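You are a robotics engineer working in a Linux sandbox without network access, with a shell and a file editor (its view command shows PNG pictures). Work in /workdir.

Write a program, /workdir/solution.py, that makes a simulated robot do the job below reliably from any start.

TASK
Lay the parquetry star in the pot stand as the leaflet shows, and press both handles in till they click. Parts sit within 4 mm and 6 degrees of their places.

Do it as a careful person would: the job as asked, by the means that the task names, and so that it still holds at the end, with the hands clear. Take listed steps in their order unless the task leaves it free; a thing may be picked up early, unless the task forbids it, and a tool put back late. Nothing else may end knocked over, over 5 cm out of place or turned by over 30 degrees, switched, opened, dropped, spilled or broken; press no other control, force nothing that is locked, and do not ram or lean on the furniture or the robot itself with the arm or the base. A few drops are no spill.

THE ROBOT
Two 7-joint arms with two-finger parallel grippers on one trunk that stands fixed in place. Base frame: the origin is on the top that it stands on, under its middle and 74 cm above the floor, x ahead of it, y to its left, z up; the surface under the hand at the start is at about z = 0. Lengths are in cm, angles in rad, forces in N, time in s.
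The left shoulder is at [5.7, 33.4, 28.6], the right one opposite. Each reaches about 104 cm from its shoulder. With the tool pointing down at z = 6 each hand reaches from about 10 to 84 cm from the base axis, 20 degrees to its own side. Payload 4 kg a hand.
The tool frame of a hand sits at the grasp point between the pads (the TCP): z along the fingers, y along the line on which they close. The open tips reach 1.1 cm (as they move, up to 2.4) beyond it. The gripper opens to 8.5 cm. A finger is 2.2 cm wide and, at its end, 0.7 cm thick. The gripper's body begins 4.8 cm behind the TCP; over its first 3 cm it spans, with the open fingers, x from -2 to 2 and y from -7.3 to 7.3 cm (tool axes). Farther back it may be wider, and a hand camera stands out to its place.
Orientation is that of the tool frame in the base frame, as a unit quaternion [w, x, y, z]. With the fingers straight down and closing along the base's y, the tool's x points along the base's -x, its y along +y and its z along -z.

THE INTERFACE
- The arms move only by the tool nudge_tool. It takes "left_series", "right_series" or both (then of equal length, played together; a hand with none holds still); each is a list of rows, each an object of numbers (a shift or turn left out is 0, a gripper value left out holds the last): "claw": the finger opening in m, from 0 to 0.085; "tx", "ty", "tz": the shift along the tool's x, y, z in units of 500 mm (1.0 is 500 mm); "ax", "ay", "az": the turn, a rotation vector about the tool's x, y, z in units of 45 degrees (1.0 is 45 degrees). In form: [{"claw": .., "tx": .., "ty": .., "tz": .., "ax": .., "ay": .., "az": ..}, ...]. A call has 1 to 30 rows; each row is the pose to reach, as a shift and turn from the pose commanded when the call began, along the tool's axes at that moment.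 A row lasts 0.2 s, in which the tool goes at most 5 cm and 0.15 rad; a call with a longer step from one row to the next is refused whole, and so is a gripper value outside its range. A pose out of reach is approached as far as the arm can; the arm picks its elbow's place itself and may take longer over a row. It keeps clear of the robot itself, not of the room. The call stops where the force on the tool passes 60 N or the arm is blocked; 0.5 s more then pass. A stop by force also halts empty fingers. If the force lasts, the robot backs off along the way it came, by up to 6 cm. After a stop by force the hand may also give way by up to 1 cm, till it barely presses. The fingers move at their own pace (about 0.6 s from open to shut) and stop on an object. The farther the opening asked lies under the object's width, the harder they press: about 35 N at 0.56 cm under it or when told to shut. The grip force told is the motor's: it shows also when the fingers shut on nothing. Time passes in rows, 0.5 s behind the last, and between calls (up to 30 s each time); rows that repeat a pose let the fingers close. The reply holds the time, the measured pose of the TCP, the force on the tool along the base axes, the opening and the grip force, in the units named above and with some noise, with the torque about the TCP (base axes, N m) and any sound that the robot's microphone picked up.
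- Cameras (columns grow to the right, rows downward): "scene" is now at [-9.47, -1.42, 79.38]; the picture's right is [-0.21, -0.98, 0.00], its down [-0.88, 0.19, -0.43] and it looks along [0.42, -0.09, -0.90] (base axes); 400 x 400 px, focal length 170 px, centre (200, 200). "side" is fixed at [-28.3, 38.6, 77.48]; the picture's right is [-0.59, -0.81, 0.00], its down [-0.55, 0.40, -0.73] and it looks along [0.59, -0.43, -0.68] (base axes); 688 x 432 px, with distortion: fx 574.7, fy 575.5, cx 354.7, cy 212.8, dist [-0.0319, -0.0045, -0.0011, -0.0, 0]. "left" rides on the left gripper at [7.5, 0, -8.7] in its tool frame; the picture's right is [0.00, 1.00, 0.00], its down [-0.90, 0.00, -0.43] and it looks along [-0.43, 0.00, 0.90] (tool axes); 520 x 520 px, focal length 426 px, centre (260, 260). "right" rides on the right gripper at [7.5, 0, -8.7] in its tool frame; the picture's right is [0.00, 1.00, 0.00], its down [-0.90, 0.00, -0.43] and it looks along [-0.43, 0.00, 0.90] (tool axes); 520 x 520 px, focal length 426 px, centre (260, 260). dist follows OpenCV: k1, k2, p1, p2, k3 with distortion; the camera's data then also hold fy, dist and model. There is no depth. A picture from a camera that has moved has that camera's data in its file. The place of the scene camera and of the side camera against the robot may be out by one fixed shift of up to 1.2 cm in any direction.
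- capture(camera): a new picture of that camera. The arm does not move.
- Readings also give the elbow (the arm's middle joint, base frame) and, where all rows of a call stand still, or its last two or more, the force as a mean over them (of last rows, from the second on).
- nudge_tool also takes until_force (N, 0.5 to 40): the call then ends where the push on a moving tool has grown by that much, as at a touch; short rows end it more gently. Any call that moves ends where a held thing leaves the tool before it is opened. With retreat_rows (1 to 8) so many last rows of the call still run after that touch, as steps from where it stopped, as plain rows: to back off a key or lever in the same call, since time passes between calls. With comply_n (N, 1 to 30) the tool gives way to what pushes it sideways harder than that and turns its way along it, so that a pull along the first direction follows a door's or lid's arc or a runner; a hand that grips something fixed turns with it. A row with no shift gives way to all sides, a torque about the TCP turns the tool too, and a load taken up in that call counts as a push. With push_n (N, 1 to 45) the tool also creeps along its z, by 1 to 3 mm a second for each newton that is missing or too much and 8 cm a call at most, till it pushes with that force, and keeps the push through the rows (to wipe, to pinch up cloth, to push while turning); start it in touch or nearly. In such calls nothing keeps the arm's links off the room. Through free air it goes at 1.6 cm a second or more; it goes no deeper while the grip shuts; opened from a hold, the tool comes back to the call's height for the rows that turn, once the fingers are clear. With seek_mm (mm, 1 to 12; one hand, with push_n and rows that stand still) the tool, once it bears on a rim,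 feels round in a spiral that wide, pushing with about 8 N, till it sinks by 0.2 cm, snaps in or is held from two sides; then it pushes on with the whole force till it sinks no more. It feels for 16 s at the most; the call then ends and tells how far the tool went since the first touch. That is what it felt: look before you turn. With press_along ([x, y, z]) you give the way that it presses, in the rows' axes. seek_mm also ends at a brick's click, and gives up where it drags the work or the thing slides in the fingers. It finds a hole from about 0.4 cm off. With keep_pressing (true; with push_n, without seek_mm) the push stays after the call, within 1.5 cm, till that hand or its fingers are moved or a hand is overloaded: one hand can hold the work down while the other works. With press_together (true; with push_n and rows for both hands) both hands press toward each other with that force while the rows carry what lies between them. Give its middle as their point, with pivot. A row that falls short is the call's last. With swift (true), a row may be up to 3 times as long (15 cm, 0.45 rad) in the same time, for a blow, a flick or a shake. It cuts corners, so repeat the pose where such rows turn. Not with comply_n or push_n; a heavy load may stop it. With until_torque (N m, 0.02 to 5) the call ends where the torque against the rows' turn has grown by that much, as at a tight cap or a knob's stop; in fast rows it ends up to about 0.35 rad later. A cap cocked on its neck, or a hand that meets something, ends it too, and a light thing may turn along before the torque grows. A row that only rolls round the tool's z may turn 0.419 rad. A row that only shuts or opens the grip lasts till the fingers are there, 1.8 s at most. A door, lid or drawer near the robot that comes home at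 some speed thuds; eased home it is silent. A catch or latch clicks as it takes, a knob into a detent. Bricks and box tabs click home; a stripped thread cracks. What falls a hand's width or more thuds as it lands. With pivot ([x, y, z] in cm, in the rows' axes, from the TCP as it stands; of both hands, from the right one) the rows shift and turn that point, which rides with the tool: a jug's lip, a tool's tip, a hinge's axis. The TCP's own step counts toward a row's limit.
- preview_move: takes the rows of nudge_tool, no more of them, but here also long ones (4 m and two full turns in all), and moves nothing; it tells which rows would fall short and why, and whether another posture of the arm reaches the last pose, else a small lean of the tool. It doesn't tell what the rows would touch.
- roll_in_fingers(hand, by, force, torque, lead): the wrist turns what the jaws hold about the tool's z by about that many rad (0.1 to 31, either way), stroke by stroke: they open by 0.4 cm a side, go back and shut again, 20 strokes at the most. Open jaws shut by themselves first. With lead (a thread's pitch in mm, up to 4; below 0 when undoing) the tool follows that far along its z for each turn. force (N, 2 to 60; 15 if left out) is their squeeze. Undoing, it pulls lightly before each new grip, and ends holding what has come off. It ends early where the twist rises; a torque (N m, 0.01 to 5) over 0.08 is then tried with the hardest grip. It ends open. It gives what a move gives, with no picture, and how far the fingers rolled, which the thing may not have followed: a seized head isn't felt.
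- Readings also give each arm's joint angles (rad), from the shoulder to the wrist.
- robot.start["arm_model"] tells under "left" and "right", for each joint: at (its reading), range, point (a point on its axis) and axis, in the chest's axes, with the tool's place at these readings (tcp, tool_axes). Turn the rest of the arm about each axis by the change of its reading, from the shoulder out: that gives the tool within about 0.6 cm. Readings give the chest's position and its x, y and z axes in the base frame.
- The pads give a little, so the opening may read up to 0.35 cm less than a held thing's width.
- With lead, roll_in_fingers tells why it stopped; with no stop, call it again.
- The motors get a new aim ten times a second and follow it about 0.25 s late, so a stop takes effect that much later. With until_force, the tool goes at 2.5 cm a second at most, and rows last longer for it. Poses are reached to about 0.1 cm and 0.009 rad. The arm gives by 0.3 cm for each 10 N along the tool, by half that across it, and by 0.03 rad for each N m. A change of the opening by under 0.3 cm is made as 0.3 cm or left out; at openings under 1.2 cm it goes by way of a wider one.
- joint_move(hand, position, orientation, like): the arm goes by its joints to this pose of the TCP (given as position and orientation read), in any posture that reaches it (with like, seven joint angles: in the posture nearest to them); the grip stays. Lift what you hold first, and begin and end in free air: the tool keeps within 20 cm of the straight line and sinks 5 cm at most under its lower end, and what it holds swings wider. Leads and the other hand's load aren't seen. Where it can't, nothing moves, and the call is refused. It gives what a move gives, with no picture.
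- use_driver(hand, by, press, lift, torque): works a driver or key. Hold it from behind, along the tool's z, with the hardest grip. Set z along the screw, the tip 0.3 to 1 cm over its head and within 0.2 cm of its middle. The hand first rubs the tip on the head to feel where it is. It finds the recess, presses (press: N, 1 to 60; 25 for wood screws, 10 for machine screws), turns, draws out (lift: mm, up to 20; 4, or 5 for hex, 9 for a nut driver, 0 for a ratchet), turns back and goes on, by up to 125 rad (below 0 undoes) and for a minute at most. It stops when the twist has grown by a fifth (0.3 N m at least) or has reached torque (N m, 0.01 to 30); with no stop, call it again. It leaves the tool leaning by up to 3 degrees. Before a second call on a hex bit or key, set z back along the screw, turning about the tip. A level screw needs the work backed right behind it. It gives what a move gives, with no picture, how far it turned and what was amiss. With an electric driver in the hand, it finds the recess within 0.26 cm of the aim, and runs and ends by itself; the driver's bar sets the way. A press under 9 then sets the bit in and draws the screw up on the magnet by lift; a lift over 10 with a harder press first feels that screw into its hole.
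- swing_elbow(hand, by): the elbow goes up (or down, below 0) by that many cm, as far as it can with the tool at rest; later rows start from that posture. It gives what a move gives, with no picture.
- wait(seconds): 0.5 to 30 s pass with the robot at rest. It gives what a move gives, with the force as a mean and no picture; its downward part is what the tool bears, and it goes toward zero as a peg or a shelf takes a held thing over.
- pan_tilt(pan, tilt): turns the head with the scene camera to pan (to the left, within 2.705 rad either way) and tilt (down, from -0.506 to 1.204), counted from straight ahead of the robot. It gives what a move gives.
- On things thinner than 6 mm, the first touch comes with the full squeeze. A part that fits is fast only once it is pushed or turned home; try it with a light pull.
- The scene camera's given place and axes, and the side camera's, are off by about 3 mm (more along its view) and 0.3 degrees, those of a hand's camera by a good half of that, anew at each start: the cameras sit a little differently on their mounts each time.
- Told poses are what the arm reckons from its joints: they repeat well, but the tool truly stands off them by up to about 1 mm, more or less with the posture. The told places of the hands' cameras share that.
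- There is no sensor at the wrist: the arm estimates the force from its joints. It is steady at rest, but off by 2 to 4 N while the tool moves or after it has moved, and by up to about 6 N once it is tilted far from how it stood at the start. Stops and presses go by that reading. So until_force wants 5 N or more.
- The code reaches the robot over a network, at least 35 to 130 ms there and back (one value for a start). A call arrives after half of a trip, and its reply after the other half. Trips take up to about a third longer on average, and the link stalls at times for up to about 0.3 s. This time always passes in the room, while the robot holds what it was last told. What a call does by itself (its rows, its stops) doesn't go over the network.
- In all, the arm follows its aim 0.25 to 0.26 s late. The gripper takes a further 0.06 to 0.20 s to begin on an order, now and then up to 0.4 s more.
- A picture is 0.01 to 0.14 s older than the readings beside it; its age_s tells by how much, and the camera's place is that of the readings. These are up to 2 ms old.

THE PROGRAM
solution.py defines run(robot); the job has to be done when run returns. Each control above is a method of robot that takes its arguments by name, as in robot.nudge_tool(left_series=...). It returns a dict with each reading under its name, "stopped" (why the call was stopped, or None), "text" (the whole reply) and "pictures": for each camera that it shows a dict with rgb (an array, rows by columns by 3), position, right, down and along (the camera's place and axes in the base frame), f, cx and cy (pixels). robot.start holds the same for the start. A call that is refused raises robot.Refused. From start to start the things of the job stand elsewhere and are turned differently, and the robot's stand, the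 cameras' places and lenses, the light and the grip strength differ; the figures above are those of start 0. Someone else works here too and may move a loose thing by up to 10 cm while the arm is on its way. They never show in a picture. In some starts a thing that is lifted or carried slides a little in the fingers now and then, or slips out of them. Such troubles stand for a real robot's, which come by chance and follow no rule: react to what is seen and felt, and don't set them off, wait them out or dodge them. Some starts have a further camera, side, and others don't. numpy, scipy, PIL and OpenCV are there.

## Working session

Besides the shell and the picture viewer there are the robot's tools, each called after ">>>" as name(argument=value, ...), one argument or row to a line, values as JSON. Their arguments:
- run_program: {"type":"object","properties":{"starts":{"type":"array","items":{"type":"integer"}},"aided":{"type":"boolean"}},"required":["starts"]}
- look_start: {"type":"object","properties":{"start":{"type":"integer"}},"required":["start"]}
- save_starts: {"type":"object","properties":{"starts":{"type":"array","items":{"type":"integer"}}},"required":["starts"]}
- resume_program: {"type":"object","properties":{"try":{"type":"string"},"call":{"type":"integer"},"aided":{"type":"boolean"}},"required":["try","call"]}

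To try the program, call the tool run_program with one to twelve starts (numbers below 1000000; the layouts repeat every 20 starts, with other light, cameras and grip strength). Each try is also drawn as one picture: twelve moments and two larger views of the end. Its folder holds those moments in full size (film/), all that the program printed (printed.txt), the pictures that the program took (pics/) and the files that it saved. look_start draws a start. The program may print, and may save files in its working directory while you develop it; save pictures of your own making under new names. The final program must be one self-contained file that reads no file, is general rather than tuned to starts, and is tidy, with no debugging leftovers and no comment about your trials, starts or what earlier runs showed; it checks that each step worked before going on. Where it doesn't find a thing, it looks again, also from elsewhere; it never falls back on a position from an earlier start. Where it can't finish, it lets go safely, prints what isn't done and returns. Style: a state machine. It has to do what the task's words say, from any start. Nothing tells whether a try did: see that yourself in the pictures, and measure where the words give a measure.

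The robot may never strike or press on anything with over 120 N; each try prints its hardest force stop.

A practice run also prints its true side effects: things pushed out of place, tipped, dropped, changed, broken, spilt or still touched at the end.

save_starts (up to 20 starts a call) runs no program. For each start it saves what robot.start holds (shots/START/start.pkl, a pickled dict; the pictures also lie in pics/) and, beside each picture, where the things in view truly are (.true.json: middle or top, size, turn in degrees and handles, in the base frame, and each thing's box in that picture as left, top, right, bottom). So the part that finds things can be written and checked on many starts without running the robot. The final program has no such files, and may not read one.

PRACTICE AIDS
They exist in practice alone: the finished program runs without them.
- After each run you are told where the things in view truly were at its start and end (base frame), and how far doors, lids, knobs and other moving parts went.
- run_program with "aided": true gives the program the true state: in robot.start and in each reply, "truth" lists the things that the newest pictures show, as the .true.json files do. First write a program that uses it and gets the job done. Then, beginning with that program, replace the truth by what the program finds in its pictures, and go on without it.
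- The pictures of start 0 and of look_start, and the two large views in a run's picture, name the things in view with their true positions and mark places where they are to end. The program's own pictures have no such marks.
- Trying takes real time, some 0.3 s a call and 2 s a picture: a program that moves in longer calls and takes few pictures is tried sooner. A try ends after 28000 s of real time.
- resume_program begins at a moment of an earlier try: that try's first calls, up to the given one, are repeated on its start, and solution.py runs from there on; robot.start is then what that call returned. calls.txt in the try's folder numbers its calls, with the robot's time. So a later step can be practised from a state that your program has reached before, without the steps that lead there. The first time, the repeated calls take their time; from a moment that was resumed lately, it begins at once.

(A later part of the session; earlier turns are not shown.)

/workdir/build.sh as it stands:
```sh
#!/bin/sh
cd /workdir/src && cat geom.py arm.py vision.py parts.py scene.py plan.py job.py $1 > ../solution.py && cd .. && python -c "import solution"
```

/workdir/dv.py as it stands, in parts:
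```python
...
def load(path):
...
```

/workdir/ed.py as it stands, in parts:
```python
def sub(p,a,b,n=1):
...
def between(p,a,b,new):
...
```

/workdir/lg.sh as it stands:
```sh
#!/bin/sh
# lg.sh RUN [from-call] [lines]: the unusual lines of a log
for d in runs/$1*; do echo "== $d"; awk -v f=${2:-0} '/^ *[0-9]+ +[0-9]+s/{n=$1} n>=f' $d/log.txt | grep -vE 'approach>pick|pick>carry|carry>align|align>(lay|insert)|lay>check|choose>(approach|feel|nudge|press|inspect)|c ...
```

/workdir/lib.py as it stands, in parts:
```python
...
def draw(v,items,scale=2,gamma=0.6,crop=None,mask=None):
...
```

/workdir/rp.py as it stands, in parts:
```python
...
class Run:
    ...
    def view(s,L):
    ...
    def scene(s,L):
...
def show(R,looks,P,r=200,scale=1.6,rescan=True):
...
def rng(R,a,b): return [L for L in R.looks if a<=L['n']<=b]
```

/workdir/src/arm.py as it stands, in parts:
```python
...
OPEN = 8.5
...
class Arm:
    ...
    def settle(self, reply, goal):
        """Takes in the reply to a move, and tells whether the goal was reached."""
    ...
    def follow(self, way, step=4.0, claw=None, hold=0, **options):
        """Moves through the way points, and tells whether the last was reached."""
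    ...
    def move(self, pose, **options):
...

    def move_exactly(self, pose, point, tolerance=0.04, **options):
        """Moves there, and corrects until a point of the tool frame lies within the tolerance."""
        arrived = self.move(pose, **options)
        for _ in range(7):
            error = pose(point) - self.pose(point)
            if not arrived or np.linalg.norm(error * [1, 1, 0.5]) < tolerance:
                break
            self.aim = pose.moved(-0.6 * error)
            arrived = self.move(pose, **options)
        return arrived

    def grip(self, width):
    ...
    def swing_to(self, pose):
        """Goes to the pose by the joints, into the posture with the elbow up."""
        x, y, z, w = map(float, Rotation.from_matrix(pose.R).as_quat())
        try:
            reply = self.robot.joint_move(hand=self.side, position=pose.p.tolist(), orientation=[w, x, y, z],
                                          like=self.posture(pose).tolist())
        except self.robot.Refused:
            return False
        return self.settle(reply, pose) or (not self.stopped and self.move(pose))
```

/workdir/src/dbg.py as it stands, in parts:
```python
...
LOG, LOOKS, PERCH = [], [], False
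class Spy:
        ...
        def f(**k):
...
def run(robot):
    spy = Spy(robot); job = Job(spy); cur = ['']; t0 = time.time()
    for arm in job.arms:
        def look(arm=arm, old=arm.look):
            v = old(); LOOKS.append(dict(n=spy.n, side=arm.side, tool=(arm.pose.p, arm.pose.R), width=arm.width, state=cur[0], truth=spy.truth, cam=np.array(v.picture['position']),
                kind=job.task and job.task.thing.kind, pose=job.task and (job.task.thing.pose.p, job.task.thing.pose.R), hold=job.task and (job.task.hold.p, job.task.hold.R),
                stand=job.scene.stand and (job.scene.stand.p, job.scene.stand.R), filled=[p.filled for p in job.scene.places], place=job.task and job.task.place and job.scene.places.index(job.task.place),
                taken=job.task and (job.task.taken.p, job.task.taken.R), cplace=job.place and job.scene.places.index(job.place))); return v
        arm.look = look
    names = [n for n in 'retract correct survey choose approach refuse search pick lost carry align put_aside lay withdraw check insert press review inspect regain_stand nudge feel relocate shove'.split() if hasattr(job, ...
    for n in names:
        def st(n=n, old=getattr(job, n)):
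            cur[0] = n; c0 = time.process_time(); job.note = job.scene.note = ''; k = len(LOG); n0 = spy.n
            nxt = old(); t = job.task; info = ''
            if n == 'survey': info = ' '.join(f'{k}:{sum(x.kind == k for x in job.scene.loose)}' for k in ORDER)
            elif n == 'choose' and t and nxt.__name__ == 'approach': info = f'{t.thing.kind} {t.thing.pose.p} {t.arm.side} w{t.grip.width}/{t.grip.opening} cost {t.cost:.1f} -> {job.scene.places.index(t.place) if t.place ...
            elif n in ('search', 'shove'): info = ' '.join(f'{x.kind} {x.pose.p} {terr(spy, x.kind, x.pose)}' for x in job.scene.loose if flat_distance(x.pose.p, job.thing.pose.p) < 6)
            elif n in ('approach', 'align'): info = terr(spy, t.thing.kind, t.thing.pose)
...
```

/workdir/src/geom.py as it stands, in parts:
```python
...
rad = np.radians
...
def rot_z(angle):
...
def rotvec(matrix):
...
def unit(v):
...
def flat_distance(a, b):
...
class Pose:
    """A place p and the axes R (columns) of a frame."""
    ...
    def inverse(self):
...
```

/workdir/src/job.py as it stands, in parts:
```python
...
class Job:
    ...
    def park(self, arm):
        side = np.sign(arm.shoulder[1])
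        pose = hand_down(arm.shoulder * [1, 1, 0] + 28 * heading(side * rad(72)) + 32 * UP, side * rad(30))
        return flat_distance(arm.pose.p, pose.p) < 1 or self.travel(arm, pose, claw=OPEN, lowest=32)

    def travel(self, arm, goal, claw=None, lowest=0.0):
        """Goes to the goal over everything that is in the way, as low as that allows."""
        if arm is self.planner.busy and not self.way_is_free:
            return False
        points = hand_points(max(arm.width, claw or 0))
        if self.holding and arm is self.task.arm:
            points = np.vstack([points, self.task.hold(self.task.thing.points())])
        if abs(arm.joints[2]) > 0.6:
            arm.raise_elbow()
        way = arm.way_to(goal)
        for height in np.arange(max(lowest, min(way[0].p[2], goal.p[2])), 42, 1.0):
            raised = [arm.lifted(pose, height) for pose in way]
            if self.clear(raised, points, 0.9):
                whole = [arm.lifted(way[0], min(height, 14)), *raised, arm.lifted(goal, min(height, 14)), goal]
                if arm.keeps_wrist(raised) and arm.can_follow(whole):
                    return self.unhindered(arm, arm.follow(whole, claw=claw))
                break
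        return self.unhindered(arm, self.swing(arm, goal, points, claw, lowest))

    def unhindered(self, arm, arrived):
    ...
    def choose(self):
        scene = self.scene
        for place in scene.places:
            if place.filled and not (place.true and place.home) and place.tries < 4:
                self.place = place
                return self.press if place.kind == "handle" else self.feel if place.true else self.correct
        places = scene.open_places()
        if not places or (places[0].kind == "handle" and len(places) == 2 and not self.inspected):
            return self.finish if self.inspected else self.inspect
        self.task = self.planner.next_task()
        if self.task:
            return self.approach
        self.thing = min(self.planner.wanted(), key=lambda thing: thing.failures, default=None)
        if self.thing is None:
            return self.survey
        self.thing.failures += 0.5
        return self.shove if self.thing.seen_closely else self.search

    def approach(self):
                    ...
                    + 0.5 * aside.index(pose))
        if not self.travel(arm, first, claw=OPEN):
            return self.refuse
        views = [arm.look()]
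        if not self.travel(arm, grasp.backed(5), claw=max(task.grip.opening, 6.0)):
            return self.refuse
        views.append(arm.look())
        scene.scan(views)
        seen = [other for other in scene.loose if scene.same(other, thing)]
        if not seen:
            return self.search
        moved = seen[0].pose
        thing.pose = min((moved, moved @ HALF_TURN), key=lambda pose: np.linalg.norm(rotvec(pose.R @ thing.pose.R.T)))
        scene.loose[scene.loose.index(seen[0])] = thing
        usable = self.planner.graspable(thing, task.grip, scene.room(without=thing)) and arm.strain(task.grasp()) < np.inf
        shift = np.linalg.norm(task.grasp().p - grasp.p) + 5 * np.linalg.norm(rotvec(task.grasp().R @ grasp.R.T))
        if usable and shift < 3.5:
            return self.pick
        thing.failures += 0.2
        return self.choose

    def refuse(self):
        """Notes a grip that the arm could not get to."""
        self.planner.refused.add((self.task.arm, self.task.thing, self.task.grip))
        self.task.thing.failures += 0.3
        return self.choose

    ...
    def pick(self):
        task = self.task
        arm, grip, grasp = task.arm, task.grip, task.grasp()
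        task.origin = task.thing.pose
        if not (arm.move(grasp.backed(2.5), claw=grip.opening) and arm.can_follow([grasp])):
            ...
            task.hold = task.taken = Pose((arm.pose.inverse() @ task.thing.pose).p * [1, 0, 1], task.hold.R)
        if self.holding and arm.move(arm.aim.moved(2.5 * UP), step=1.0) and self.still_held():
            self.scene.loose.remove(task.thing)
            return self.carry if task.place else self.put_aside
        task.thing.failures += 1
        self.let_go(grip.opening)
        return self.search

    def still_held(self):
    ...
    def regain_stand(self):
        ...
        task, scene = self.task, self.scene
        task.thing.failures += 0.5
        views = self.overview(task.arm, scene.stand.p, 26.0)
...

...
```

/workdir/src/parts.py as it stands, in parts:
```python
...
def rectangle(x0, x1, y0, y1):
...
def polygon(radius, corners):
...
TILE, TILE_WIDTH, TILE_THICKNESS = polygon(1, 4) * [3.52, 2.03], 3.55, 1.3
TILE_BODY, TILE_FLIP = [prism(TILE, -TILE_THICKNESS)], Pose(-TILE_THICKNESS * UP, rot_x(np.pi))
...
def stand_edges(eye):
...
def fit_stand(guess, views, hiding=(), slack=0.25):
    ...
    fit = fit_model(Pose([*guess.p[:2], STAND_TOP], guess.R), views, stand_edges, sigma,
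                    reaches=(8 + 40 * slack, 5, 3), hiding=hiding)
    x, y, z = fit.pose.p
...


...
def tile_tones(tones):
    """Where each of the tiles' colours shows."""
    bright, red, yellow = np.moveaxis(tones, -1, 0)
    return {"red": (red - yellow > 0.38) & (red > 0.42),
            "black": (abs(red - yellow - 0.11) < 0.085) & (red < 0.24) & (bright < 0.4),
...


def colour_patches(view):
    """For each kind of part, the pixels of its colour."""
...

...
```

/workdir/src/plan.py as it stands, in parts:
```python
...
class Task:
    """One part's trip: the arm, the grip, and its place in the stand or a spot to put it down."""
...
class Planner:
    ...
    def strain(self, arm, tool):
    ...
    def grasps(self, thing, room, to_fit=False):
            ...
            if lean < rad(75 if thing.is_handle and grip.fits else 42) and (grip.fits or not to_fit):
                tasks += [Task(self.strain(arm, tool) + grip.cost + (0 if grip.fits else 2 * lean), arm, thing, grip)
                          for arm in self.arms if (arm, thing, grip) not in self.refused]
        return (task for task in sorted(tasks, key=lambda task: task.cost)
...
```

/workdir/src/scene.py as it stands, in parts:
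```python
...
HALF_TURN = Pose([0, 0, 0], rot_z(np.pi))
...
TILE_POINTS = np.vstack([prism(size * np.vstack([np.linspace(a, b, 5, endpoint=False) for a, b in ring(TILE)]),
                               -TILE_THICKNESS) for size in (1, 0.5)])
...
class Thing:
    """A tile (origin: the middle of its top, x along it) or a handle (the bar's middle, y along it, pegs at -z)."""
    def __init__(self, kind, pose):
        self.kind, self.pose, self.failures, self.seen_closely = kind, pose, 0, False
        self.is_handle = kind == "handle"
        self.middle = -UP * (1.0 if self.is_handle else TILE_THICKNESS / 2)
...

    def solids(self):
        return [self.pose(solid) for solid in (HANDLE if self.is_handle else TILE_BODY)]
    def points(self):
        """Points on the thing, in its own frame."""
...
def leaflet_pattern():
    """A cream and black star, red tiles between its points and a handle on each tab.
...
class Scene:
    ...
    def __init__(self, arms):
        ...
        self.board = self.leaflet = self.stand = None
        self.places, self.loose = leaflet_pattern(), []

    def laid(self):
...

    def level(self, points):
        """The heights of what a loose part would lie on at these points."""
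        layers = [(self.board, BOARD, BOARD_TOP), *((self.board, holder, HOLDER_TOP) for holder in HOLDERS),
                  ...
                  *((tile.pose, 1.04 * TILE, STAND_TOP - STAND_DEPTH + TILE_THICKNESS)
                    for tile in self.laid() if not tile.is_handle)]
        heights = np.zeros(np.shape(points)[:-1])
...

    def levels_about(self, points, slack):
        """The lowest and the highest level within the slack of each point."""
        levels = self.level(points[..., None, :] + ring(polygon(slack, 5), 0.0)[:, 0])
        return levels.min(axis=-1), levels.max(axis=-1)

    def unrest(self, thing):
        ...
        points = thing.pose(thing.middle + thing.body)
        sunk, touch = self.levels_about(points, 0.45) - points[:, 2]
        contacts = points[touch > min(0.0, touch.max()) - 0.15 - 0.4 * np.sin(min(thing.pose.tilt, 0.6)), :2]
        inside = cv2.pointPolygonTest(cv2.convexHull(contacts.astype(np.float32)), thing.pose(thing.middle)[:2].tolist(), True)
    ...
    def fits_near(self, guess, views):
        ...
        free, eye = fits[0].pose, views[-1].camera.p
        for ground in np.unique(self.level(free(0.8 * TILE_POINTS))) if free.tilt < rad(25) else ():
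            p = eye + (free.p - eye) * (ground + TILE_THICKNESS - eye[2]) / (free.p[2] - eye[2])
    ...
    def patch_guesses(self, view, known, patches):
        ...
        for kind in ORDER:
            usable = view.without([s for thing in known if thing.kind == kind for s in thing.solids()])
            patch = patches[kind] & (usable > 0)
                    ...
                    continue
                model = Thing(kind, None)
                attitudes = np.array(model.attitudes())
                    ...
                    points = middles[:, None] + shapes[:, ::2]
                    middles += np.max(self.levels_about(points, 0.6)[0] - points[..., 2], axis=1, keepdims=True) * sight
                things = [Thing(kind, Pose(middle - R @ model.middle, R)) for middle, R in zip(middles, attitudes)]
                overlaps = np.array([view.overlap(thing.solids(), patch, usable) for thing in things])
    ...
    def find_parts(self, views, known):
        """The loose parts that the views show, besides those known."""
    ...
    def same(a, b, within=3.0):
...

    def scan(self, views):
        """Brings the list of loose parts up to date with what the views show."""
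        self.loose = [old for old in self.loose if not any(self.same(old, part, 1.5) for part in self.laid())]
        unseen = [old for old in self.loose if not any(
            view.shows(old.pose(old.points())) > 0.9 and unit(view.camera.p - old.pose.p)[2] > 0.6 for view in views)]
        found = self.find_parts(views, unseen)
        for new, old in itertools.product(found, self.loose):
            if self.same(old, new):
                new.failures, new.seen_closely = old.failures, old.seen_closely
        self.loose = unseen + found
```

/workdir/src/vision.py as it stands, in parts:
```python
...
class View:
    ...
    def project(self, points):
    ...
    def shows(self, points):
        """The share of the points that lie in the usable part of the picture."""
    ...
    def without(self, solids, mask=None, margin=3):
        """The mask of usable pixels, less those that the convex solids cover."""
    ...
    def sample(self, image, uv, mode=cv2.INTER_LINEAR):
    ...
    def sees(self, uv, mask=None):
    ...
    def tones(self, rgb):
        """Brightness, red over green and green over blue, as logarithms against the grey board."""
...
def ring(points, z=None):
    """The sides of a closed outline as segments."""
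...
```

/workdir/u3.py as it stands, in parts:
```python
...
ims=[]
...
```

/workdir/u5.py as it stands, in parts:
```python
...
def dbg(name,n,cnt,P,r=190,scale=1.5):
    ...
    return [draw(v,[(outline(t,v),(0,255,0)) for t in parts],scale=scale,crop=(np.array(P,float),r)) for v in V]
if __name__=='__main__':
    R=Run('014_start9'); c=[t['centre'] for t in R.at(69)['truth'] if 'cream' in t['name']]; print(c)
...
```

View /workdir/v/a.png

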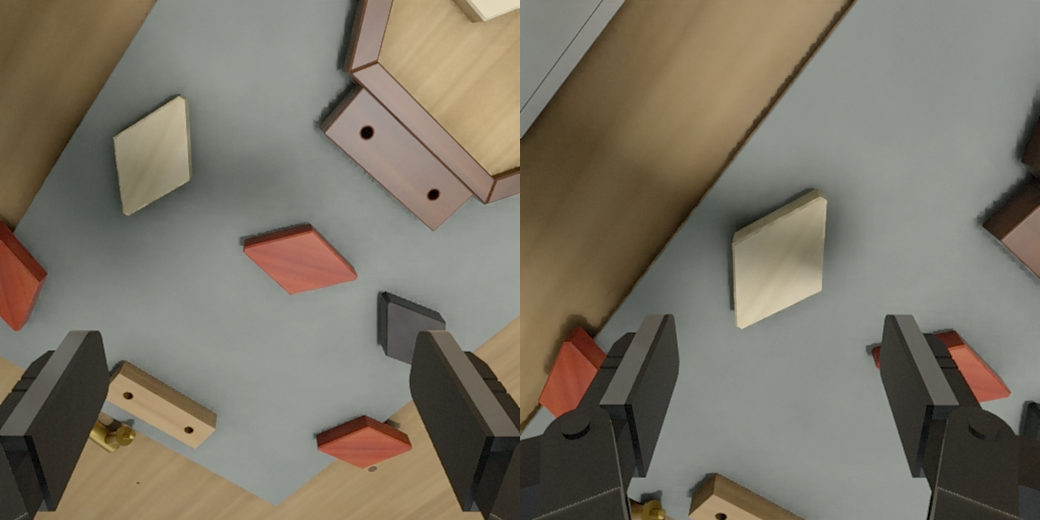

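```bash
cd /workdir && cat > u6.py <<'EOF'
from rp import *
from multiprocessing import Pool
def one(name):
    try: R=Run(name)
    except Exception: return []
    out=[]
    Ls=[L for L in R.looks if L['state'] in('approach','search','inspect','survey','check') and L['truth']]
    for L in Ls[::max(1,len(Ls)//70)]:
        v=R.view(L); S=R.scene(L if L['stand'] else R.looks[-1]); bl=cv2.blur(v.rgb,(5,5)); bodies=[]
        def add(k,pts,mask=None):
            uv=v.project(pts); ok=v.sees(uv,mask)
            if ok.mean()>.7 and unit(v.camera.p-pts.mean(0))[2]>.6: out.append((k,*np.median(v.tones(v.sample(bl,uv))[ok],axis=0),name,L['n'],L['side']))
        for t in L['truth']:
            if 'diamond' in t['name']:
                P=Pose(np.add(t['centre'],[0,0,.65]),rot_z(rad(t['yaw']))); bodies.append(P(1.3*TILE_BODY[0]))
                if t['tilt']<3: add(t['name'].split()[0],P(.45*TILE_POINTS*[1,1,0]))
        m=v.without(bodies); sm=TILE_POINTS*[.1,.1,0]
        for k,p in (('floor',S.stand([3,3,-.68])),('floor',S.stand([-5,-1,-.68])),('rim',S.stand([0,9,0])),('rim',S.stand([0,-9,0])),('holder',S.board([0,31.2,1.4])),('holder',S.board([0,-31.2,1.4])),('board',S.board([12,3,0])),('board',S.board([-12,-3,0])),('board',S.board([-12,-30,0])),('table',S.board([16,10,-.9])),('table',S.board([-16,10,-.9])),('table',S.board([5,42,-.9]))): add(k,p+sm,m)
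    return out
if __name__=='__main__':
    names=[os.path.basename(d) for d in sorted(glob.glob('runs/01[3468]_*'))]
    with Pool(2) as p: D=sum(p.map(one,names),[])
    pickle.dump(D,open('v/tones.pkl','wb'))
    im=np.full((760,1500,3),255,np.uint8); col=dict(red=(0,0,255),black=(0,0,0),cream=(0,190,230),floor=(0,160,0),rim=(160,0,160),holder=(255,160,0),board=(150,150,150),table=(255,0,0))
    def px(a,b): return (int(100+a*600),int(560-b*600))
    def px2(a,b): return (int(900+a*600),int(330-b*170))
    for k,b,r,y,*_ in D:
        cv2.circle(im,px(r+y,r-y),1,col[k],-1); cv2.circle(im,px2(r+y,b),1,col[k],-1)
    for a in np.arange(0,1.1,.1): cv2.line(im,px(a,-.3),px(a,-.28),0); cv2.putText(im,f'{a:.1f}',px(a-.02,-.26),0,.4,0); cv2.putText(im,f'{a:.1f}',px2(a-.02,-2.3),0,.4,0)
    for b in np.arange(-.2,.9,.1): cv2.putText(im,f'{b:.1f}',px(-.16,b),0,.4,0)
    for b in np.arange(-2,1.6,.5): cv2.putText(im,f'{b:.1f}',px2(-.16,b),0,.4,0)
    cv2.rectangle(im,px(.17,-.125),px(.45,.025),0); cv2.line(im,px(-.1,.025),px(.45,.025),0); cv2.line(im,px(-.1,.195),px(.29,.195),0); cv2.line(im,px(.4,.38),px(1,.38),0)
    cv2.imwrite('v/a.png',im); print(len(D),col)
EOF
OMP_NUM_THREADS=1 python u6.py
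```

```text
multiprocessing.pool.RemoteTraceback: 
"""
Traceback (most recent call last):
  File "/workdir/u6.py", line 9, in one
    v=R.view(L); S=R.scene(L if L['stand'] else R.looks[-1]); bl=cv2.blur(v.rgb,(5,5)); bodies=[]
                   ~~~~~~~^^^^^^^^^^^^^^^^^^^^^^^^^^^^^^^^^^
  File "/workdir/rp.py", line 16, in scene
    S=Scene([FakeArm(33.4),FakeArm(-33.4)]); S.board=Pose(*s.D['board']); S.leaflet=Pose(*s.D['leaflet']); S.stand=L['stand'] and Pose(*L['stand'])
                                                     ~~~~^^^^^^^^^^^^^^^
TypeError: lib.Pose() argument after * must be an iterable, not NoneType
"""

The above exception was the direct cause of the following exception:

Traceback (most recent call last):
  File "/workdir/u6.py", line 22, in <module>
    with Pool(2) as p: D=sum(p.map(one,names),[])
                             ~~~~~^^^^^^^^^^^
TypeError: lib.Pose() argument after * must be an iterable, not NoneType
```

View /workdir/v/a.png

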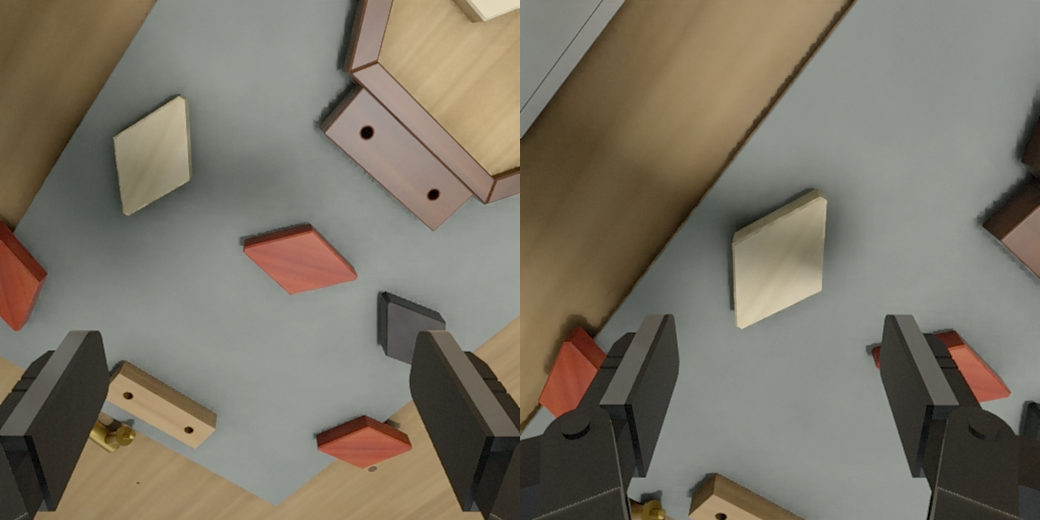

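```bash
cd /workdir && sed -i "s/^    out=\[\]/    out=[]\n    if not R.D['board'] or not R.D['leaflet']: return []/" u6.py && OMP_NUM_THREADS=1 python u6.py 2>&1 | tail -3
```

```text
12453 {'red': (0, 0, 255), 'black': (0, 0, 0), 'cream': (0, 190, 230), 'floor': (0, 160, 0), 'rim': (160, 0, 160), 'holder': (255, 160, 0), 'board': (150, 150, 150), 'table': (255, 0, 0)}
```

View /workdir/v/a.png

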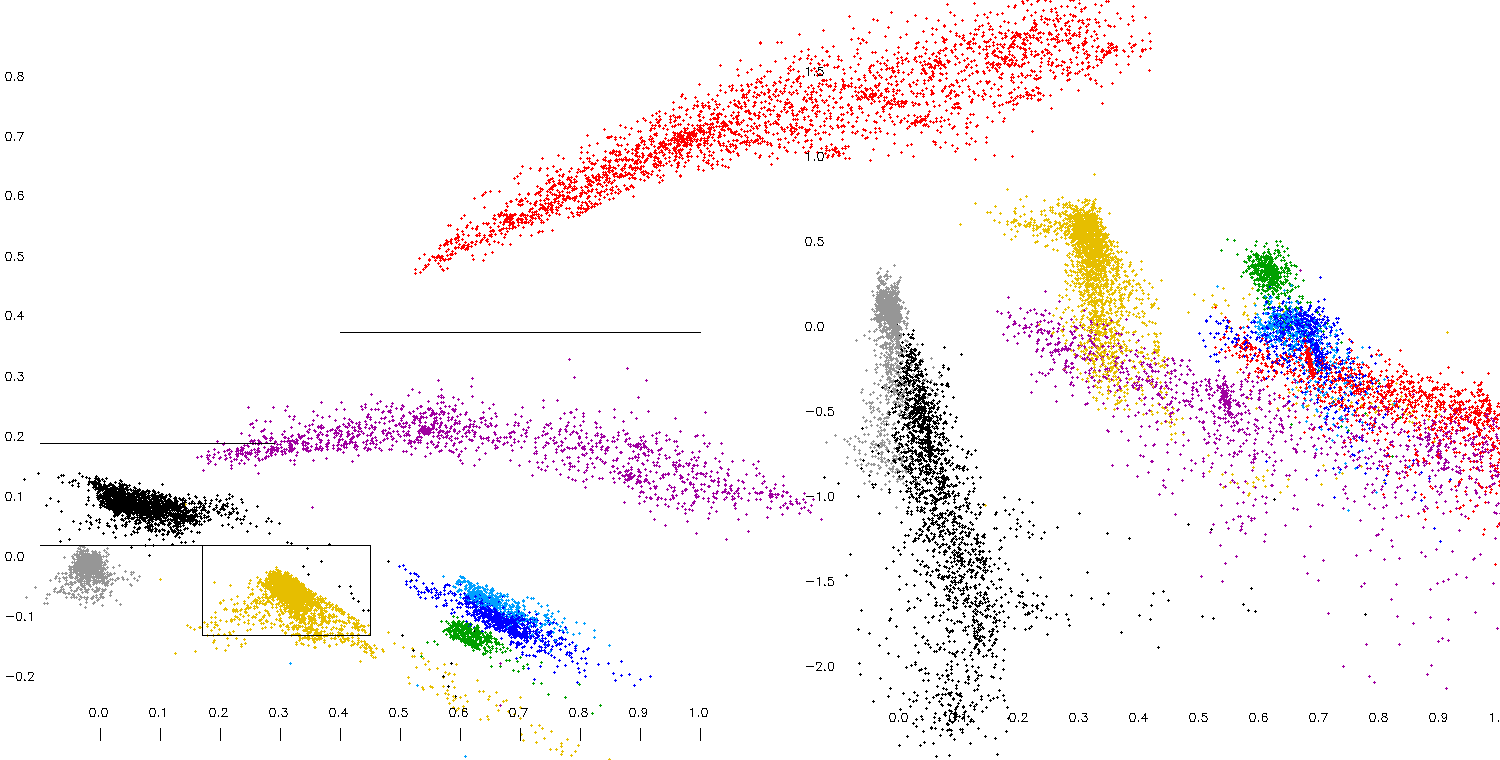

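```bash
cd /workdir && cat > e1.py <<'EOF'
from ed import *
between('parts.py','    return {"red": (red - yellow','def colour_patches','''    warm, pink = red + yellow, red - yellow
    return {"red": (pink > 0.36) & (red > 0.42),
            "black": (pink < 0.17) & ((pink > 0.025) & (warm < 0.3) & (bright < 0.4) | (warm < 0.6) & (bright < -1.35)),
            "cream": (pink + warm / 2 < 0.145) & (warm > 0.12) & (abs(pink + 0.14) < 0.16) & (bright > -1.15)}


''')
between('scene.py','    def scan(',None,'''    def scan(self, views):
        """Brings the list of loose parts up to date with what the views show."""
        self.loose = [old for old in self.loose if not any(self.same(old, part, 1.5) for part in self.laid())]
        unseen = [old for old in self.loose if not any(
            view.shows(old.pose(old.points())) > 0.9 and unit(view.camera.p - old.pose.p)[2] > 0.6 for view in views)]
        found = self.find_parts(views, unseen)
        self.missing += [old for old in self.loose if old not in unseen]
        self.loose = unseen
        for new in found:
            thing = min((old for old in self.missing if self.same(old, new)), default=new,
                        key=lambda old: flat_distance(old.pose.p, new.pose.p))
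            if thing is not new:
                self.missing.remove(thing)
                thing.pose = min((new.pose, new.pose @ HALF_TURN),
                                 key=lambda pose: np.linalg.norm(rotvec(pose.R @ thing.pose.R.T)))
            self.loose.append(thing)
''')
sub('scene.py','self.places, self.loose = leaflet_pattern(), []','self.places, self.loose, self.missing = leaflet_pattern(), [], []')
between('job.py','        seen = [other for other in scene.loose','        usable =','''        if thing not in scene.loose:
            thing.fail(1.0, arm)
            return self.search
''')
sub('scene.py','''        self.kind, self.pose, self.failures, self.seen_closely = kind, pose, 0, False
''','''        self.kind, self.pose, self.seen_closely = kind, pose, False
        self.failures, self.failed_arm = 0.0, None
''')
sub('scene.py','''    def solids(self):''','''    def fail(self, weight, arm=None):
        self.failures, self.failed_arm = self.failures + weight, arm

    def solids(self):''')
sub('job.py','thing.failures += 0.2','thing.fail(0.2)')
sub('job.py','self.task.thing.failures += 0.3','self.task.thing.fail(0.3, self.task.arm)')
sub('job.py','task.thing.failures += 1\n','task.thing.fail(1.0, arm)\n')
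sub('job.py','self.thing.failures += 0.5','self.thing.fail(0.5)')
sub('job.py','task.thing.failures += 0.5','task.thing.fail(0.5, task.arm)',0)
sub('plan.py','''                tasks += [Task(self.strain(arm, tool) + grip.cost + (0 if grip.fits else 2 * lean), arm, thing, grip)
''','''                cost = grip.cost + (0 if grip.fits else 2 * lean)
                tasks += [Task(cost + self.strain(arm, tool) + (arm is thing.failed_arm), arm, thing, grip)
''')
sub('job.py','''        self.still_held()
        self.holding = False
        self.task.arm.move''','''        self.still_held()
        self.holding = False
        self.scene.missing.append(self.task.thing)
        self.task.arm.move''')
EOF
python e1.py && ./build.sh dbg.py && python - <<'EOF'
import pickle,numpy as np
from lib import *
from collections import Counter
D=pickle.load(open('v/tones.pkl','rb')); M=tile_tones(np.array([d[1:4] for d in D]))
print(Counter((d[0],'+'.join(k for k in M if M[k][i])) for i,d in enumerate(D)))
print(Counter((d[0],d[4]) for i,d in enumerate(D) if d[0] in M and not M[d[0]][i]))
EOF
OMP_NUM_THREADS=1 OPENBLAS_NUM_THREADS=1 timeout 570 python u4.py 018_start212 018_start213 018_start207
```

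```text
Counter({('red', 'red'): 3115, ('cream', 'cream'): 2534, ('black', 'black'): 2067, ('rim', ''): 1510, ('board', ''): 1325, ('table', ''): 811, ('floor', ''): 550, ('holder', ''): 464, ('cream', ''): 40, ('rim', 'black'): 23, ('black', ''): 6, ('floor', 'cream'): 4, ('holder', 'cream'): 2, ('rim', 'cream'): 1, ('cream', 'black'): 1})
Counter({('cream', '013_start16'): 35, ('black', '013_start16'): 5, ('cream', '013_start17'): 4, ('black', '013_start17'): 1, ('cream', '016_start201'): 1, ('cream', '016_start203'): 1})
018_start212 100 search BAD handle [ 0.02  0.32 -0.63] tilt 86/91 ((0.5), 1, 0.85, 1.0, (0.91), (2.4))
018_start212 125 search BAD cream [-0.04  0.23 -0.72] tilt 5/24 ((0.83), 1, 0.99, 1.0, (0.87), (0.72))
018_start212 175 survey BAD handle [ 0.02 -0.04  0.22] tilt 101/91 ((0.66), 3, 0.82, 1.0, (0.72), (0.23))
018_start212 212 survey BAD red [-0.15  0.02  0.23] tilt 0/14 ((0.88), 2, 0.89, 1.0, (0.89), (0.83))
018_start212 543 search BAD red [ 0.1   0.03 -0.36] tilt 0/10 ((0.95), 2, 0.84, 1.0, (0.93), (0.0))
018_start212 550 search BAD red [-0.1   0.13 -0.34] tilt 0/10 ((0.94), 1, 0.83, 1.0, (0.92), (0.0))
018_start212 565 approach BAD red [-0.16  2.11  0.63] tilt 15/0 ((0.51), 1, 0.77, 0.88, (0.7), (0.92))
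018_start213 11 survey BAD red [-0.06  0.02 -0.38] tilt 0/9 ((0.82), 4, 0.75, 0.92, (0.86), (0.0))
018_start213 424 approach MISS bar handle [33.1 16.7  1.5] tilt 91
018_start213 563 approach MISS bar handle [33.1 16.7  1.5] tilt 91
018_start213 648 search BAD handle [-0.09  0.07  0.25] tilt 103/91 ((0.45), 2, 0.63, 1.0, (0.84), (1.01))
018_start207 10 survey BAD cream [0.05 0.03 0.18] tilt 15/22 ((0.86), 3, 0.96, 1.0, (0.87), (0.32))
018_start207 10 survey PHANTOM black [ 8.4  72.66  1.9 ] ((0.52), 1, 0.78, 0.81, (0.7), (0.78))
018_start207 242 search MISS black diamond [ 40.1 -23.8   2.7] tilt 90
103 groups 14 issues; tile scores [0.51 0.74 0.86 0.97] handles [0.4  0.51 0.7 ] time [ 1.68  4.2  23.89]
```

```bash
cd /workdir && ./lg.sh 018_start212 60 26; ./lg.sh 018_start207 200 14; ./lg.sh 018_start210 3 12
```

```text
== runs/018_start212
  83   135s pick>search  width 2.93/3.55
  90   148s search>choose  
 112   167s carry>lost  
    [114] nudge_tool row 7 (right hand): the held thing left the tool
 114   167s lost>search  
 115   181s search>inspect red [26.88 12.23  2.21] err [-0.12  0.13 -0.04] yaw 3.8 tilt 0.0/0 cream [30.89 11.38  2.84] err [-0.01 -0.    0.03] yaw -0
 125   200s inspect>choose .D............[] m 0.50 off [ 0.11 -0.18 -0.4 ] yaw 0.4
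 168   242s choose>survey  
 168   294s survey>choose cream:0 black:3 red:6 handle:2 
 205   294s choose>survey  
 205   356s survey>choose cream:1 black:3 red:6 handle:2 
 537   739s carry>lost  
    [539] nudge_tool row 10 (right hand): the held thing left the tool
 539   740s lost>search  
 540   753s search>inspect red [24.61  3.8   4.19] err [ 0.    0.02 -0.06] yaw -1.0 tilt 7.1/10 
 550   769s inspect>choose DDDDDDDDD.....[('red', array([24.61,  3.77,  4.25]))] m 0.82 off [ 0.13 -0.09 -0.25] yaw -1.7
 595   832s approach>refuse err [-0.02 -0.   -0.08] yaw -0.6 tilt 0.0/0 
 601   832s refuse>choose  
 618   854s carry>lost  
    [621] nudge_tool row 9 (left hand): the held thing left the tool
 621   854s lost>search  
 622   872s search>inspect red [ 23.62 -10.28   3.29] err [-0.18  0.12  0.04] yaw -0.7 tilt 0.0/0 
 635   892s inspect>survey DDDDDDDDD..D..[('red', array([ 23.62, -10.28,   3.29]))] 
 648   937s survey>inspect cream:0 black:0 red:2 handle:2 
 682   975s inspect>choose DDDDDDDDD.tD..[] m 0.91 off [ 0.21 -0.06  0.03] yaw 0.2
 746  1073s inspect>survey DDDDDDDDDDDD..[] 
== runs/018_start207
 229   323s carry>lost  
    [231] nudge_tool row 11 (right hand): the held thing left the tool
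 231   324s lost>search  
 232   337s search>inspect black [ 39.81 -23.26   2.84] err [ 0.06 -0.01  0.12] yaw 0.2 tilt 88.9/90 
 242   355s inspect>choose DDD.D.........[] m 0.79 off [-0.1   0.11 -0.01] yaw 0.2
 252   382s approach>refuse err [0.03 0.03 0.05] yaw -0.2 tilt 0.0/0 
 260   382s refuse>choose  
 299   430s choose>shove  
 299   453s shove>search red [ 43.56 -26.08   2.26] err [0.06 0.02 0.01] yaw -0.2 tilt 0.0/0 black [ 39.81 -23.26   2.84] err [ 1.36 -2.01  1.22] yaw 
 310   466s search>choose black [ 38.87 -21.78   2.26] err [0.07 0.02 0.01] yaw 0.8 tilt 0.0/0 red [ 43.54 -26.07   2.28] err [0.04 0.03 0.03] yaw 0.2
 581   793s inspect>choose DDDDDDDDDDDD..[] m 0.97 off [0.14 0.02 0.04] yaw -0.6
    [613] joint_move None dq 0.02
 616   840s insert>choose  hold [-0.28  0.07  0.15] [-0.16 -2.34 -0.18] stand [31.83 -9.96  2.63] 0.2 
 621   863s press>choose  
== runs/018_start210
 112   172s approach>refuse err [ 0.03 -0.07 -0.05] yaw 0.5 tilt 0.0/0 
 115   172s refuse>choose  
 232   324s approach>refuse err [-0.02 -0.07 -0.02] yaw -0.8 tilt 0.0/0 
 235   324s refuse>choose  
 318   434s pick>search  width 2.92/3.55
 330   448s search>choose  
 412   549s pick>search  width 2.96/3.55
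 419   564s search>choose red [17.74 13.65  2.29] err [0.09 0.02 0.26] yaw -0.8 tilt 13.7/14 
 430   588s approach>refuse err [-0.    0.02 -0.04] yaw 0.2 tilt 0.0/0 
 436   588s refuse>choose  
 473   641s approach>refuse err [-0.02  0.05 -0.02] yaw -0.6 tilt 0.0/0 
 476   641s refuse>choose  
```

```bash
cd /workdir && grep -E "^ *(112|115|232|235) .*choose>" runs/018_start210/log.txt | cut -c1-140; sed -n '113,117p' runs/018_start210/calls.txt;  sed -n '636,648p' runs/018_start212/calls.txt | awk '{printf "%s:%s ",$1,$4}'; echo; python - <<'EOF'
from u5 import *
R=Run('018_start210'); print([(L['n'],L['side'],L['tool'][0],round(np.degrees(Pose(*L['tool']).yaw))) for L in rng(R,108,122)])
R=Run('018_start212'); Ls=rng(R,636,648); V=[R.view(L) for L in Ls]; S=R.scene(Ls[-1]); f=fit_stand(S.stand,V,[s for t in S.laid() for s in t.solids()]); print(len(V),f.match,f.count,f.pose.p)
b=[cv2.resize(draw(v,[(f.pose(stand_edges(f.pose.inverse()(v.camera.p))),(0,255,0))],scale=1),(380,380),interpolation=cv2.INTER_AREA) for v in V]
P=[30.9,11.4,2.5]
a=dbg('018_start212',115,3,P); c=dbg('018_start212',126,3,P); d=dbg('018_start212',169,8,P)
cv2.imwrite('v/a.png',np.vstack([np.hstack(a+d[2:3]),np.hstack((b+d[3:])[:4])]))
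EOF
```

```text
 112   164s choose>approach cream [ 23.23 -33.77   2.2 ] left w3.55/4.7 cost 0.9 -> 0 q3 0.69  cpu 0.1
 115   172s choose>approach cream [ 23.23 -33.77   2.2 ] left w3.55/4.7 cost 1.5 -> 0 q3 0.69  cpu 0.1
 232   314s choose>approach black [ 40.78 -33.77   2.23] right w3.55/4.7 cost 0.7 -> 5 q3 1.03  cpu 0.1
 235   324s choose>approach black [ 40.78 -33.77   2.23] right w3.55/4.7 cost 1.2 -> 5 q3 1.03  cpu 0.1
113 163.9 s preview_move
114 170.5 s nudge_tool
115 172.1 s nudge_tool
116 173.1 s swing_elbow
117 173.2 s preview_move
636:swing_elbow 637:preview_move 638:nudge_tool 639:capture 640:swing_elbow 641:preview_move 642:nudge_tool 643:capture 644:swing_elbow 645:preview_move 646:nudge_tool 647:nudge_tool 648:capture 
[(120, 'left', array([ 24.58, -27.93,  15.  ]), 16)]
3 0.5944794248243166 286 [27.14 -4.8   2.66]
018_start212 115
   0.75 cream [30.77 11.43  2.23] 0 (0.67, 1.0, 0.84, 0.03)
   0.75 cream [30.78 11.43  2.23] 0 (0.67, 1.0, 0.84, 0.03)
   0.75 cream [30.78 11.43  2.23] 0 (0.67, 1.0, 0.84, 0.03)
   0.75 cream [30.78 11.43  2.23] 0 (0.67, 1.0, 0.84, 0.03)
018_start212 126
018_start212 169
```

View /workdir/v/a.png

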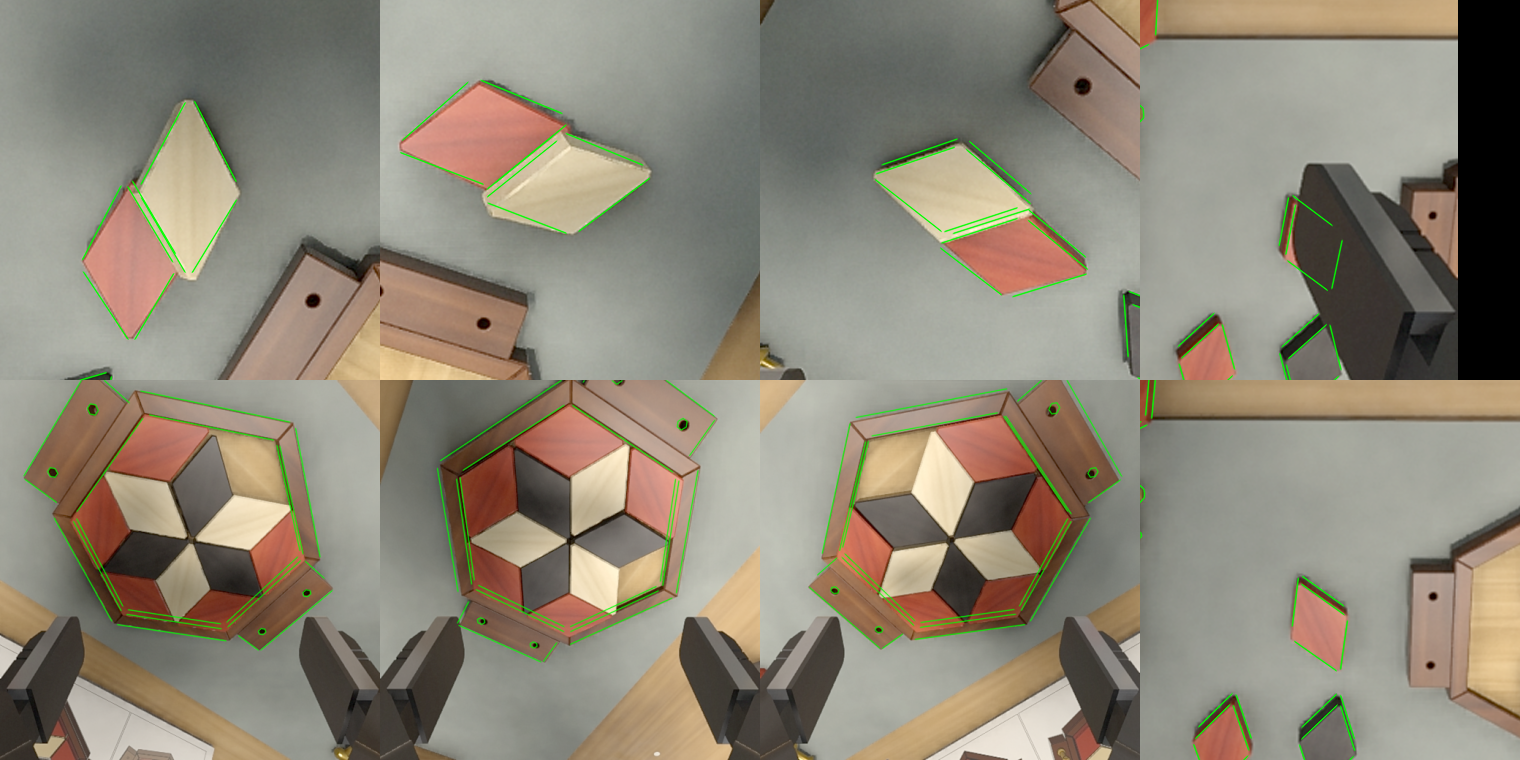

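```bash
cd /workdir && cat > e1.py <<'EOF'
from ed import *
sub('parts.py','''reaches=(8 + 40 * slack, 5, 3), hiding=hiding)''','''reaches=(8 + 40 * slack, 6, 4), hiding=hiding, sharp=0.8 if len(views) == 1 else 1.4)''')
sub('scene.py','''    def level(self, points):
        """The heights of what a loose part would lie on at these points."""''','''    def level(self, points, tiles=()):
        """The heights of what a loose part would lie on at these points, counting the given loose tiles."""''')
sub('scene.py','''                    for tile in self.laid() if not tile.is_handle)]''','''                    for tile in self.laid() if not tile.is_handle),
                  *((tile.pose, TILE, tile.pose.p[2]) for tile in tiles)]''')
sub('scene.py','''    def levels_about(self, points, slack):
        """The lowest and the highest level within the slack of each point."""
        levels = self.level(points[..., None, :] + ring(polygon(slack, 5), 0.0)[:, 0])
        return levels.min(axis=-1), levels.max(axis=-1)
''','''    def levels_about(self, points, slack, tiles=()):
        """The levels all round each point, at the distance `slack`."""
        return self.level(points[..., None, :] + ring(polygon(slack, 5), 0.0)[:, 0], tiles)

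    def supports(self, thing):
        """The loose tiles on which the part might lie."""
        return [other for other in self.loose if not other.is_handle and other.pose.tilt < rad(15)
                and flat_distance(other.pose.p, thing.pose.p) < 8 and not self.same(thing, other)]
''')
sub('scene.py','''        sunk, touch = self.levels_about(points, 0.45) - points[:, 2]
''','''        sunk = self.levels_about(points, 0.45).min(axis=-1) - points[:, 2]
        touch = self.levels_about(points, 0.45, self.supports(thing)).max(axis=-1) - points[:, 2]
''')
sub('scene.py','np.unique(self.level(free(0.8 * TILE_POINTS)))','np.unique(self.level(free(0.8 * TILE_POINTS), self.supports(guess)))')
sub('scene.py','model = Thing(kind, None)','model = Thing(kind, Pose(p))')
sub('scene.py','''                    middles += np.max(self.levels_about(points, 0.6)[0] - points[..., 2], axis=1, keepdims=True) * sight
''','''                    ground = self.levels_about(points, 0.6, self.supports(model)).min(axis=-1)
                    middles += np.max(ground - points[..., 2], axis=1, keepdims=True) * sight
''')
sub('job.py','''        return flat_distance(arm.pose.p, pose.p) < 1 or self.travel(arm, pose, claw=OPEN, lowest=32)
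''','''        if np.linalg.norm(arm.pose.p - pose.p) > 3:
            self.travel(arm, pose, claw=OPEN, lowest=32)
        return np.linalg.norm(arm.pose.p - pose.p) < 6
''')
sub('job.py','''                    return self.unhindered(arm, arm.follow(whole, claw=claw))
''','''                    return self.unhindered(arm, arm.follow(whole, claw=claw) or arm.catch_up(goal))
''')
sub('arm.py','''    def move_exactly(''','''    def catch_up(self, goal):
        """Goes the rest of the way where the arm has merely lagged behind."""
        return not self.stopped and np.linalg.norm(self.pose.p - goal.p) < 2 and self.move(goal)

    def move_exactly(''')
sub('arm.py','or (not self.stopped and self.move(pose))','or self.catch_up(pose)')
sub('dbg.py','''    names = [n for''','''        def settle(reply, goal, arm=arm, old=arm.settle):
            ok = old(reply, goal)
            if not ok and not arm.stopped: LOG.append(f'    [{spy.n}] short {arm.side} {arm.pose.p - goal.p} {np.linalg.norm(rotvec(arm.pose.R @ goal.R.T)):.3f} q {arm.joints}')
            return ok
        arm.settle = settle
    names = [n for''')
EOF
python e1.py && ./build.sh dbg.py && ./lg.sh 018_start213 500 30 && ./lg.sh 017 300 40
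```

```text
== runs/018_start213
 503   668s approach>refuse err [ 0.01 -0.04 -0.03] yaw 0.3 tilt 0.0/0 
 505   668s refuse>choose  
 544   734s inspect>choose DDDDDDDDDDDD..[] m 0.98 off [0.23 0.01 0.25] yaw -0.3
 567   769s pick>put_aside  width 7.00/7.0
 572   777s put_aside>choose  hold match 0.77 0.79
 595   804s insert>choose  hold [ 0.01 -0.05  0.09] [ 0.35 -0.09 -0.14] stand [32.04 -9.99  2.57] 0.2 
 601   822s press>choose  
    [607] nudge_tool row 11 (right hand): touch
    [612] nudge_tool stopped=None heard=snap F=[0.2, 1.7, 0.7] [-3.9, -1.0, 26.9]
 613   822s choose>survey  
 613   861s survey>choose cream:0 black:0 red:0 handle:1 
 644   861s choose>search  
 644   895s search>choose handle [31.46 16.22  1.44] err [-0.05 -0.02  0.32] yaw 0.2 tilt 102.8/91 
 656   926s approach>choose err [-0.01  0.13 -0.06] yaw 0.1 tilt 91.4/91 
 676   958s pick>put_aside  width 1.20/1.2
 682   964s put_aside>choose  hold match 0.92 0.92
 704   995s insert>withdraw  hold [ 0.02 -0.04  0.12] [ 0.27 -1.1   0.07] stand [ 32.04 -10.02   2.5 ] 0.1 
    [713] nudge_tool row 4 (right hand): touch
 713   996s withdraw>put_aside  
 714  1008s put_aside>choose  hold match 0.83 0.85
 737  1033s insert>choose  hold [ 0.14 -0.04  0.2 ] [ 0.11 -0.03  0.61] stand [ 32.05 -10.04   2.5 ] 0.2 
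    [740] nudge_tool row 9 (right hand): touch
 742  1051s press>choose  
    [748] nudge_tool row 11 (right hand): touch
    [753] nudge_tool stopped=None heard=snap F=[0.1, 0.2, 1.3] [-4.1, -2.4, 19.9]
 754  1067s inspect>choose DDDDDDDDDDDDDD[] m 0.98 off [0.19 0.05 0.18] yaw -0.8
 766  1067s choose>finish  
== runs/017_start202
 414   961s carry>lost  
    [416] nudge_tool row 8 (right hand): the held thing left the tool
 416   962s lost>search  
 417   975s search>inspect red [27.14  2.71  4.53] err [-0.06 -0.09  0.08] yaw 0.1 tilt 0.0/9 
 427   991s inspect>choose DDDDDDDDD.DD..[('red', array([27.14,  2.8 ,  4.51]))] m 0.94 off [-0.05 -0.03  0.09] yaw -0.4
 449  1011s carry>lost  
    [451] nudge_tool row 8 (right hand): the held thing left the tool
 451  1012s lost>search  
 452  1025s search>inspect red [20.66 -4.97  3.26] err [-0.04 -0.07  0.01] yaw 0.8 tilt 0.0/0 
 462  1041s inspect>choose DDDDDDDDDtDD..[] m 0.94 off [-0.04 -0.04  0.07] yaw -0.2
 485  1074s pick>put_aside  width 7.00/7.0
 490  1081s put_aside>choose  hold match 0.91 0.88
 507  1092s carry>lost  
    [509] nudge_tool row 1 (right hand): the held thing left the tool
 509  1093s lost>search  
 510  1107s search>choose handle [ 27.97 -46.89   0.83] err [-0.03  0.09  0.2 ] yaw 0.2 tilt 88.8/91 
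 534  1142s insert>choose  hold [-0.32  0.02  0.12] [-0.08 -1.46 -0.01] stand [26.89 -4.96  2.58] 0.4 
    [543] nudge_tool row 9 (right hand): touch
 545  1159s press>choose  
    [551] nudge_tool row 10 (right hand): touch
    [555] nudge_tool stopped=None heard=snap F=[-0.3, 0.4, -0.2] [-3.7, -1.2, 23.9]
 563  1172s pick>refuse  
 564  1172s refuse>choose  
 574  1200s pick>put_aside  width 1.20/1.2
 583  1206s put_aside>choose  hold match 0.92 0.92
 603  1234s insert>choose  hold [ 0.04 -0.01  0.13] [-0.23 -0.04  0.11] stand [26.96 -5.09  2.6 ] 0.1 
 611  1250s press>choose  
    [617] nudge_tool row 11 (left hand): touch
    [620] nudge_tool stopped=None heard=snap F=[-1.5, 1.9, 13.4] [1.6, 0.2, 0.6]
 621  1263s inspect>choose DDDDDDDDDDDDDD[] m 0.90 off [-0.01  0.    0.15] yaw 0.2
 631  1263s choose>finish  
```

```bash
cd /workdir && python - <<'EOF'
from u5 import *
P=[33.1,16.7,1.5]; R=Run('018_start213'); ims=[]
for n,c in ((424,2),(563,2),(645,3)):
    a=dbg('018_start213',n,c,P,r=150)
    for L,im in list(zip([L for L in R.looks if L['n']>=n],a))[:2]:
        v=R.view(L); v.raw=np.dstack([colour_patches(v)['handle']*255.]*3); ims.append(np.vstack([im,draw(v,[],scale=1.5,crop=(np.array(P),150))]))
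cv2.imwrite('v/a.png',np.hstack(ims[:5]))
EOF
```

```text
018_start213 424
   0.28 handle [31.29 16.81  2.35] 82 (0.52, 1.0, 0.6, 0.98)
   0.21 handle [31.67 15.8   1.26] 92 (0.57, 1.0, 0.69, 1.99)
   0.2 handle [31.68 15.69  1.  ] 92 (0.55, 1.0, 0.75, 2.16)
   0.15 handle [31.69 15.68  1.14] 93 (0.56, 1.0, 0.69, 2.4)
018_start213 563
   0.27 handle [31.01 13.79  1.53] 97 (0.76, 1.0, 0.19, 0.47)
   0.04 handle [31.32 13.94  2.31] 89 (0.68, 1.0, 0.17, 1.84)
   -0.02 handle [32.5  17.2   1.34] 99 (0.73, 1.0, 0.16, 2.4)
018_start213 645
   0.52 handle [31.46 16.22  1.44] 103 (0.58, 1.0, 0.83, 0.05)
   0.48 handle [31.46 16.31  1.49] 88 (0.63, 1.0, 0.84, 0.81)
   0.47 handle [31.45 16.31  1.47] 87 (0.64, 1.0, 0.85, 0.94)
   0.47 handle [31.46 16.3   1.5 ] 87 (0.63, 1.0, 0.85, 0.81)
```

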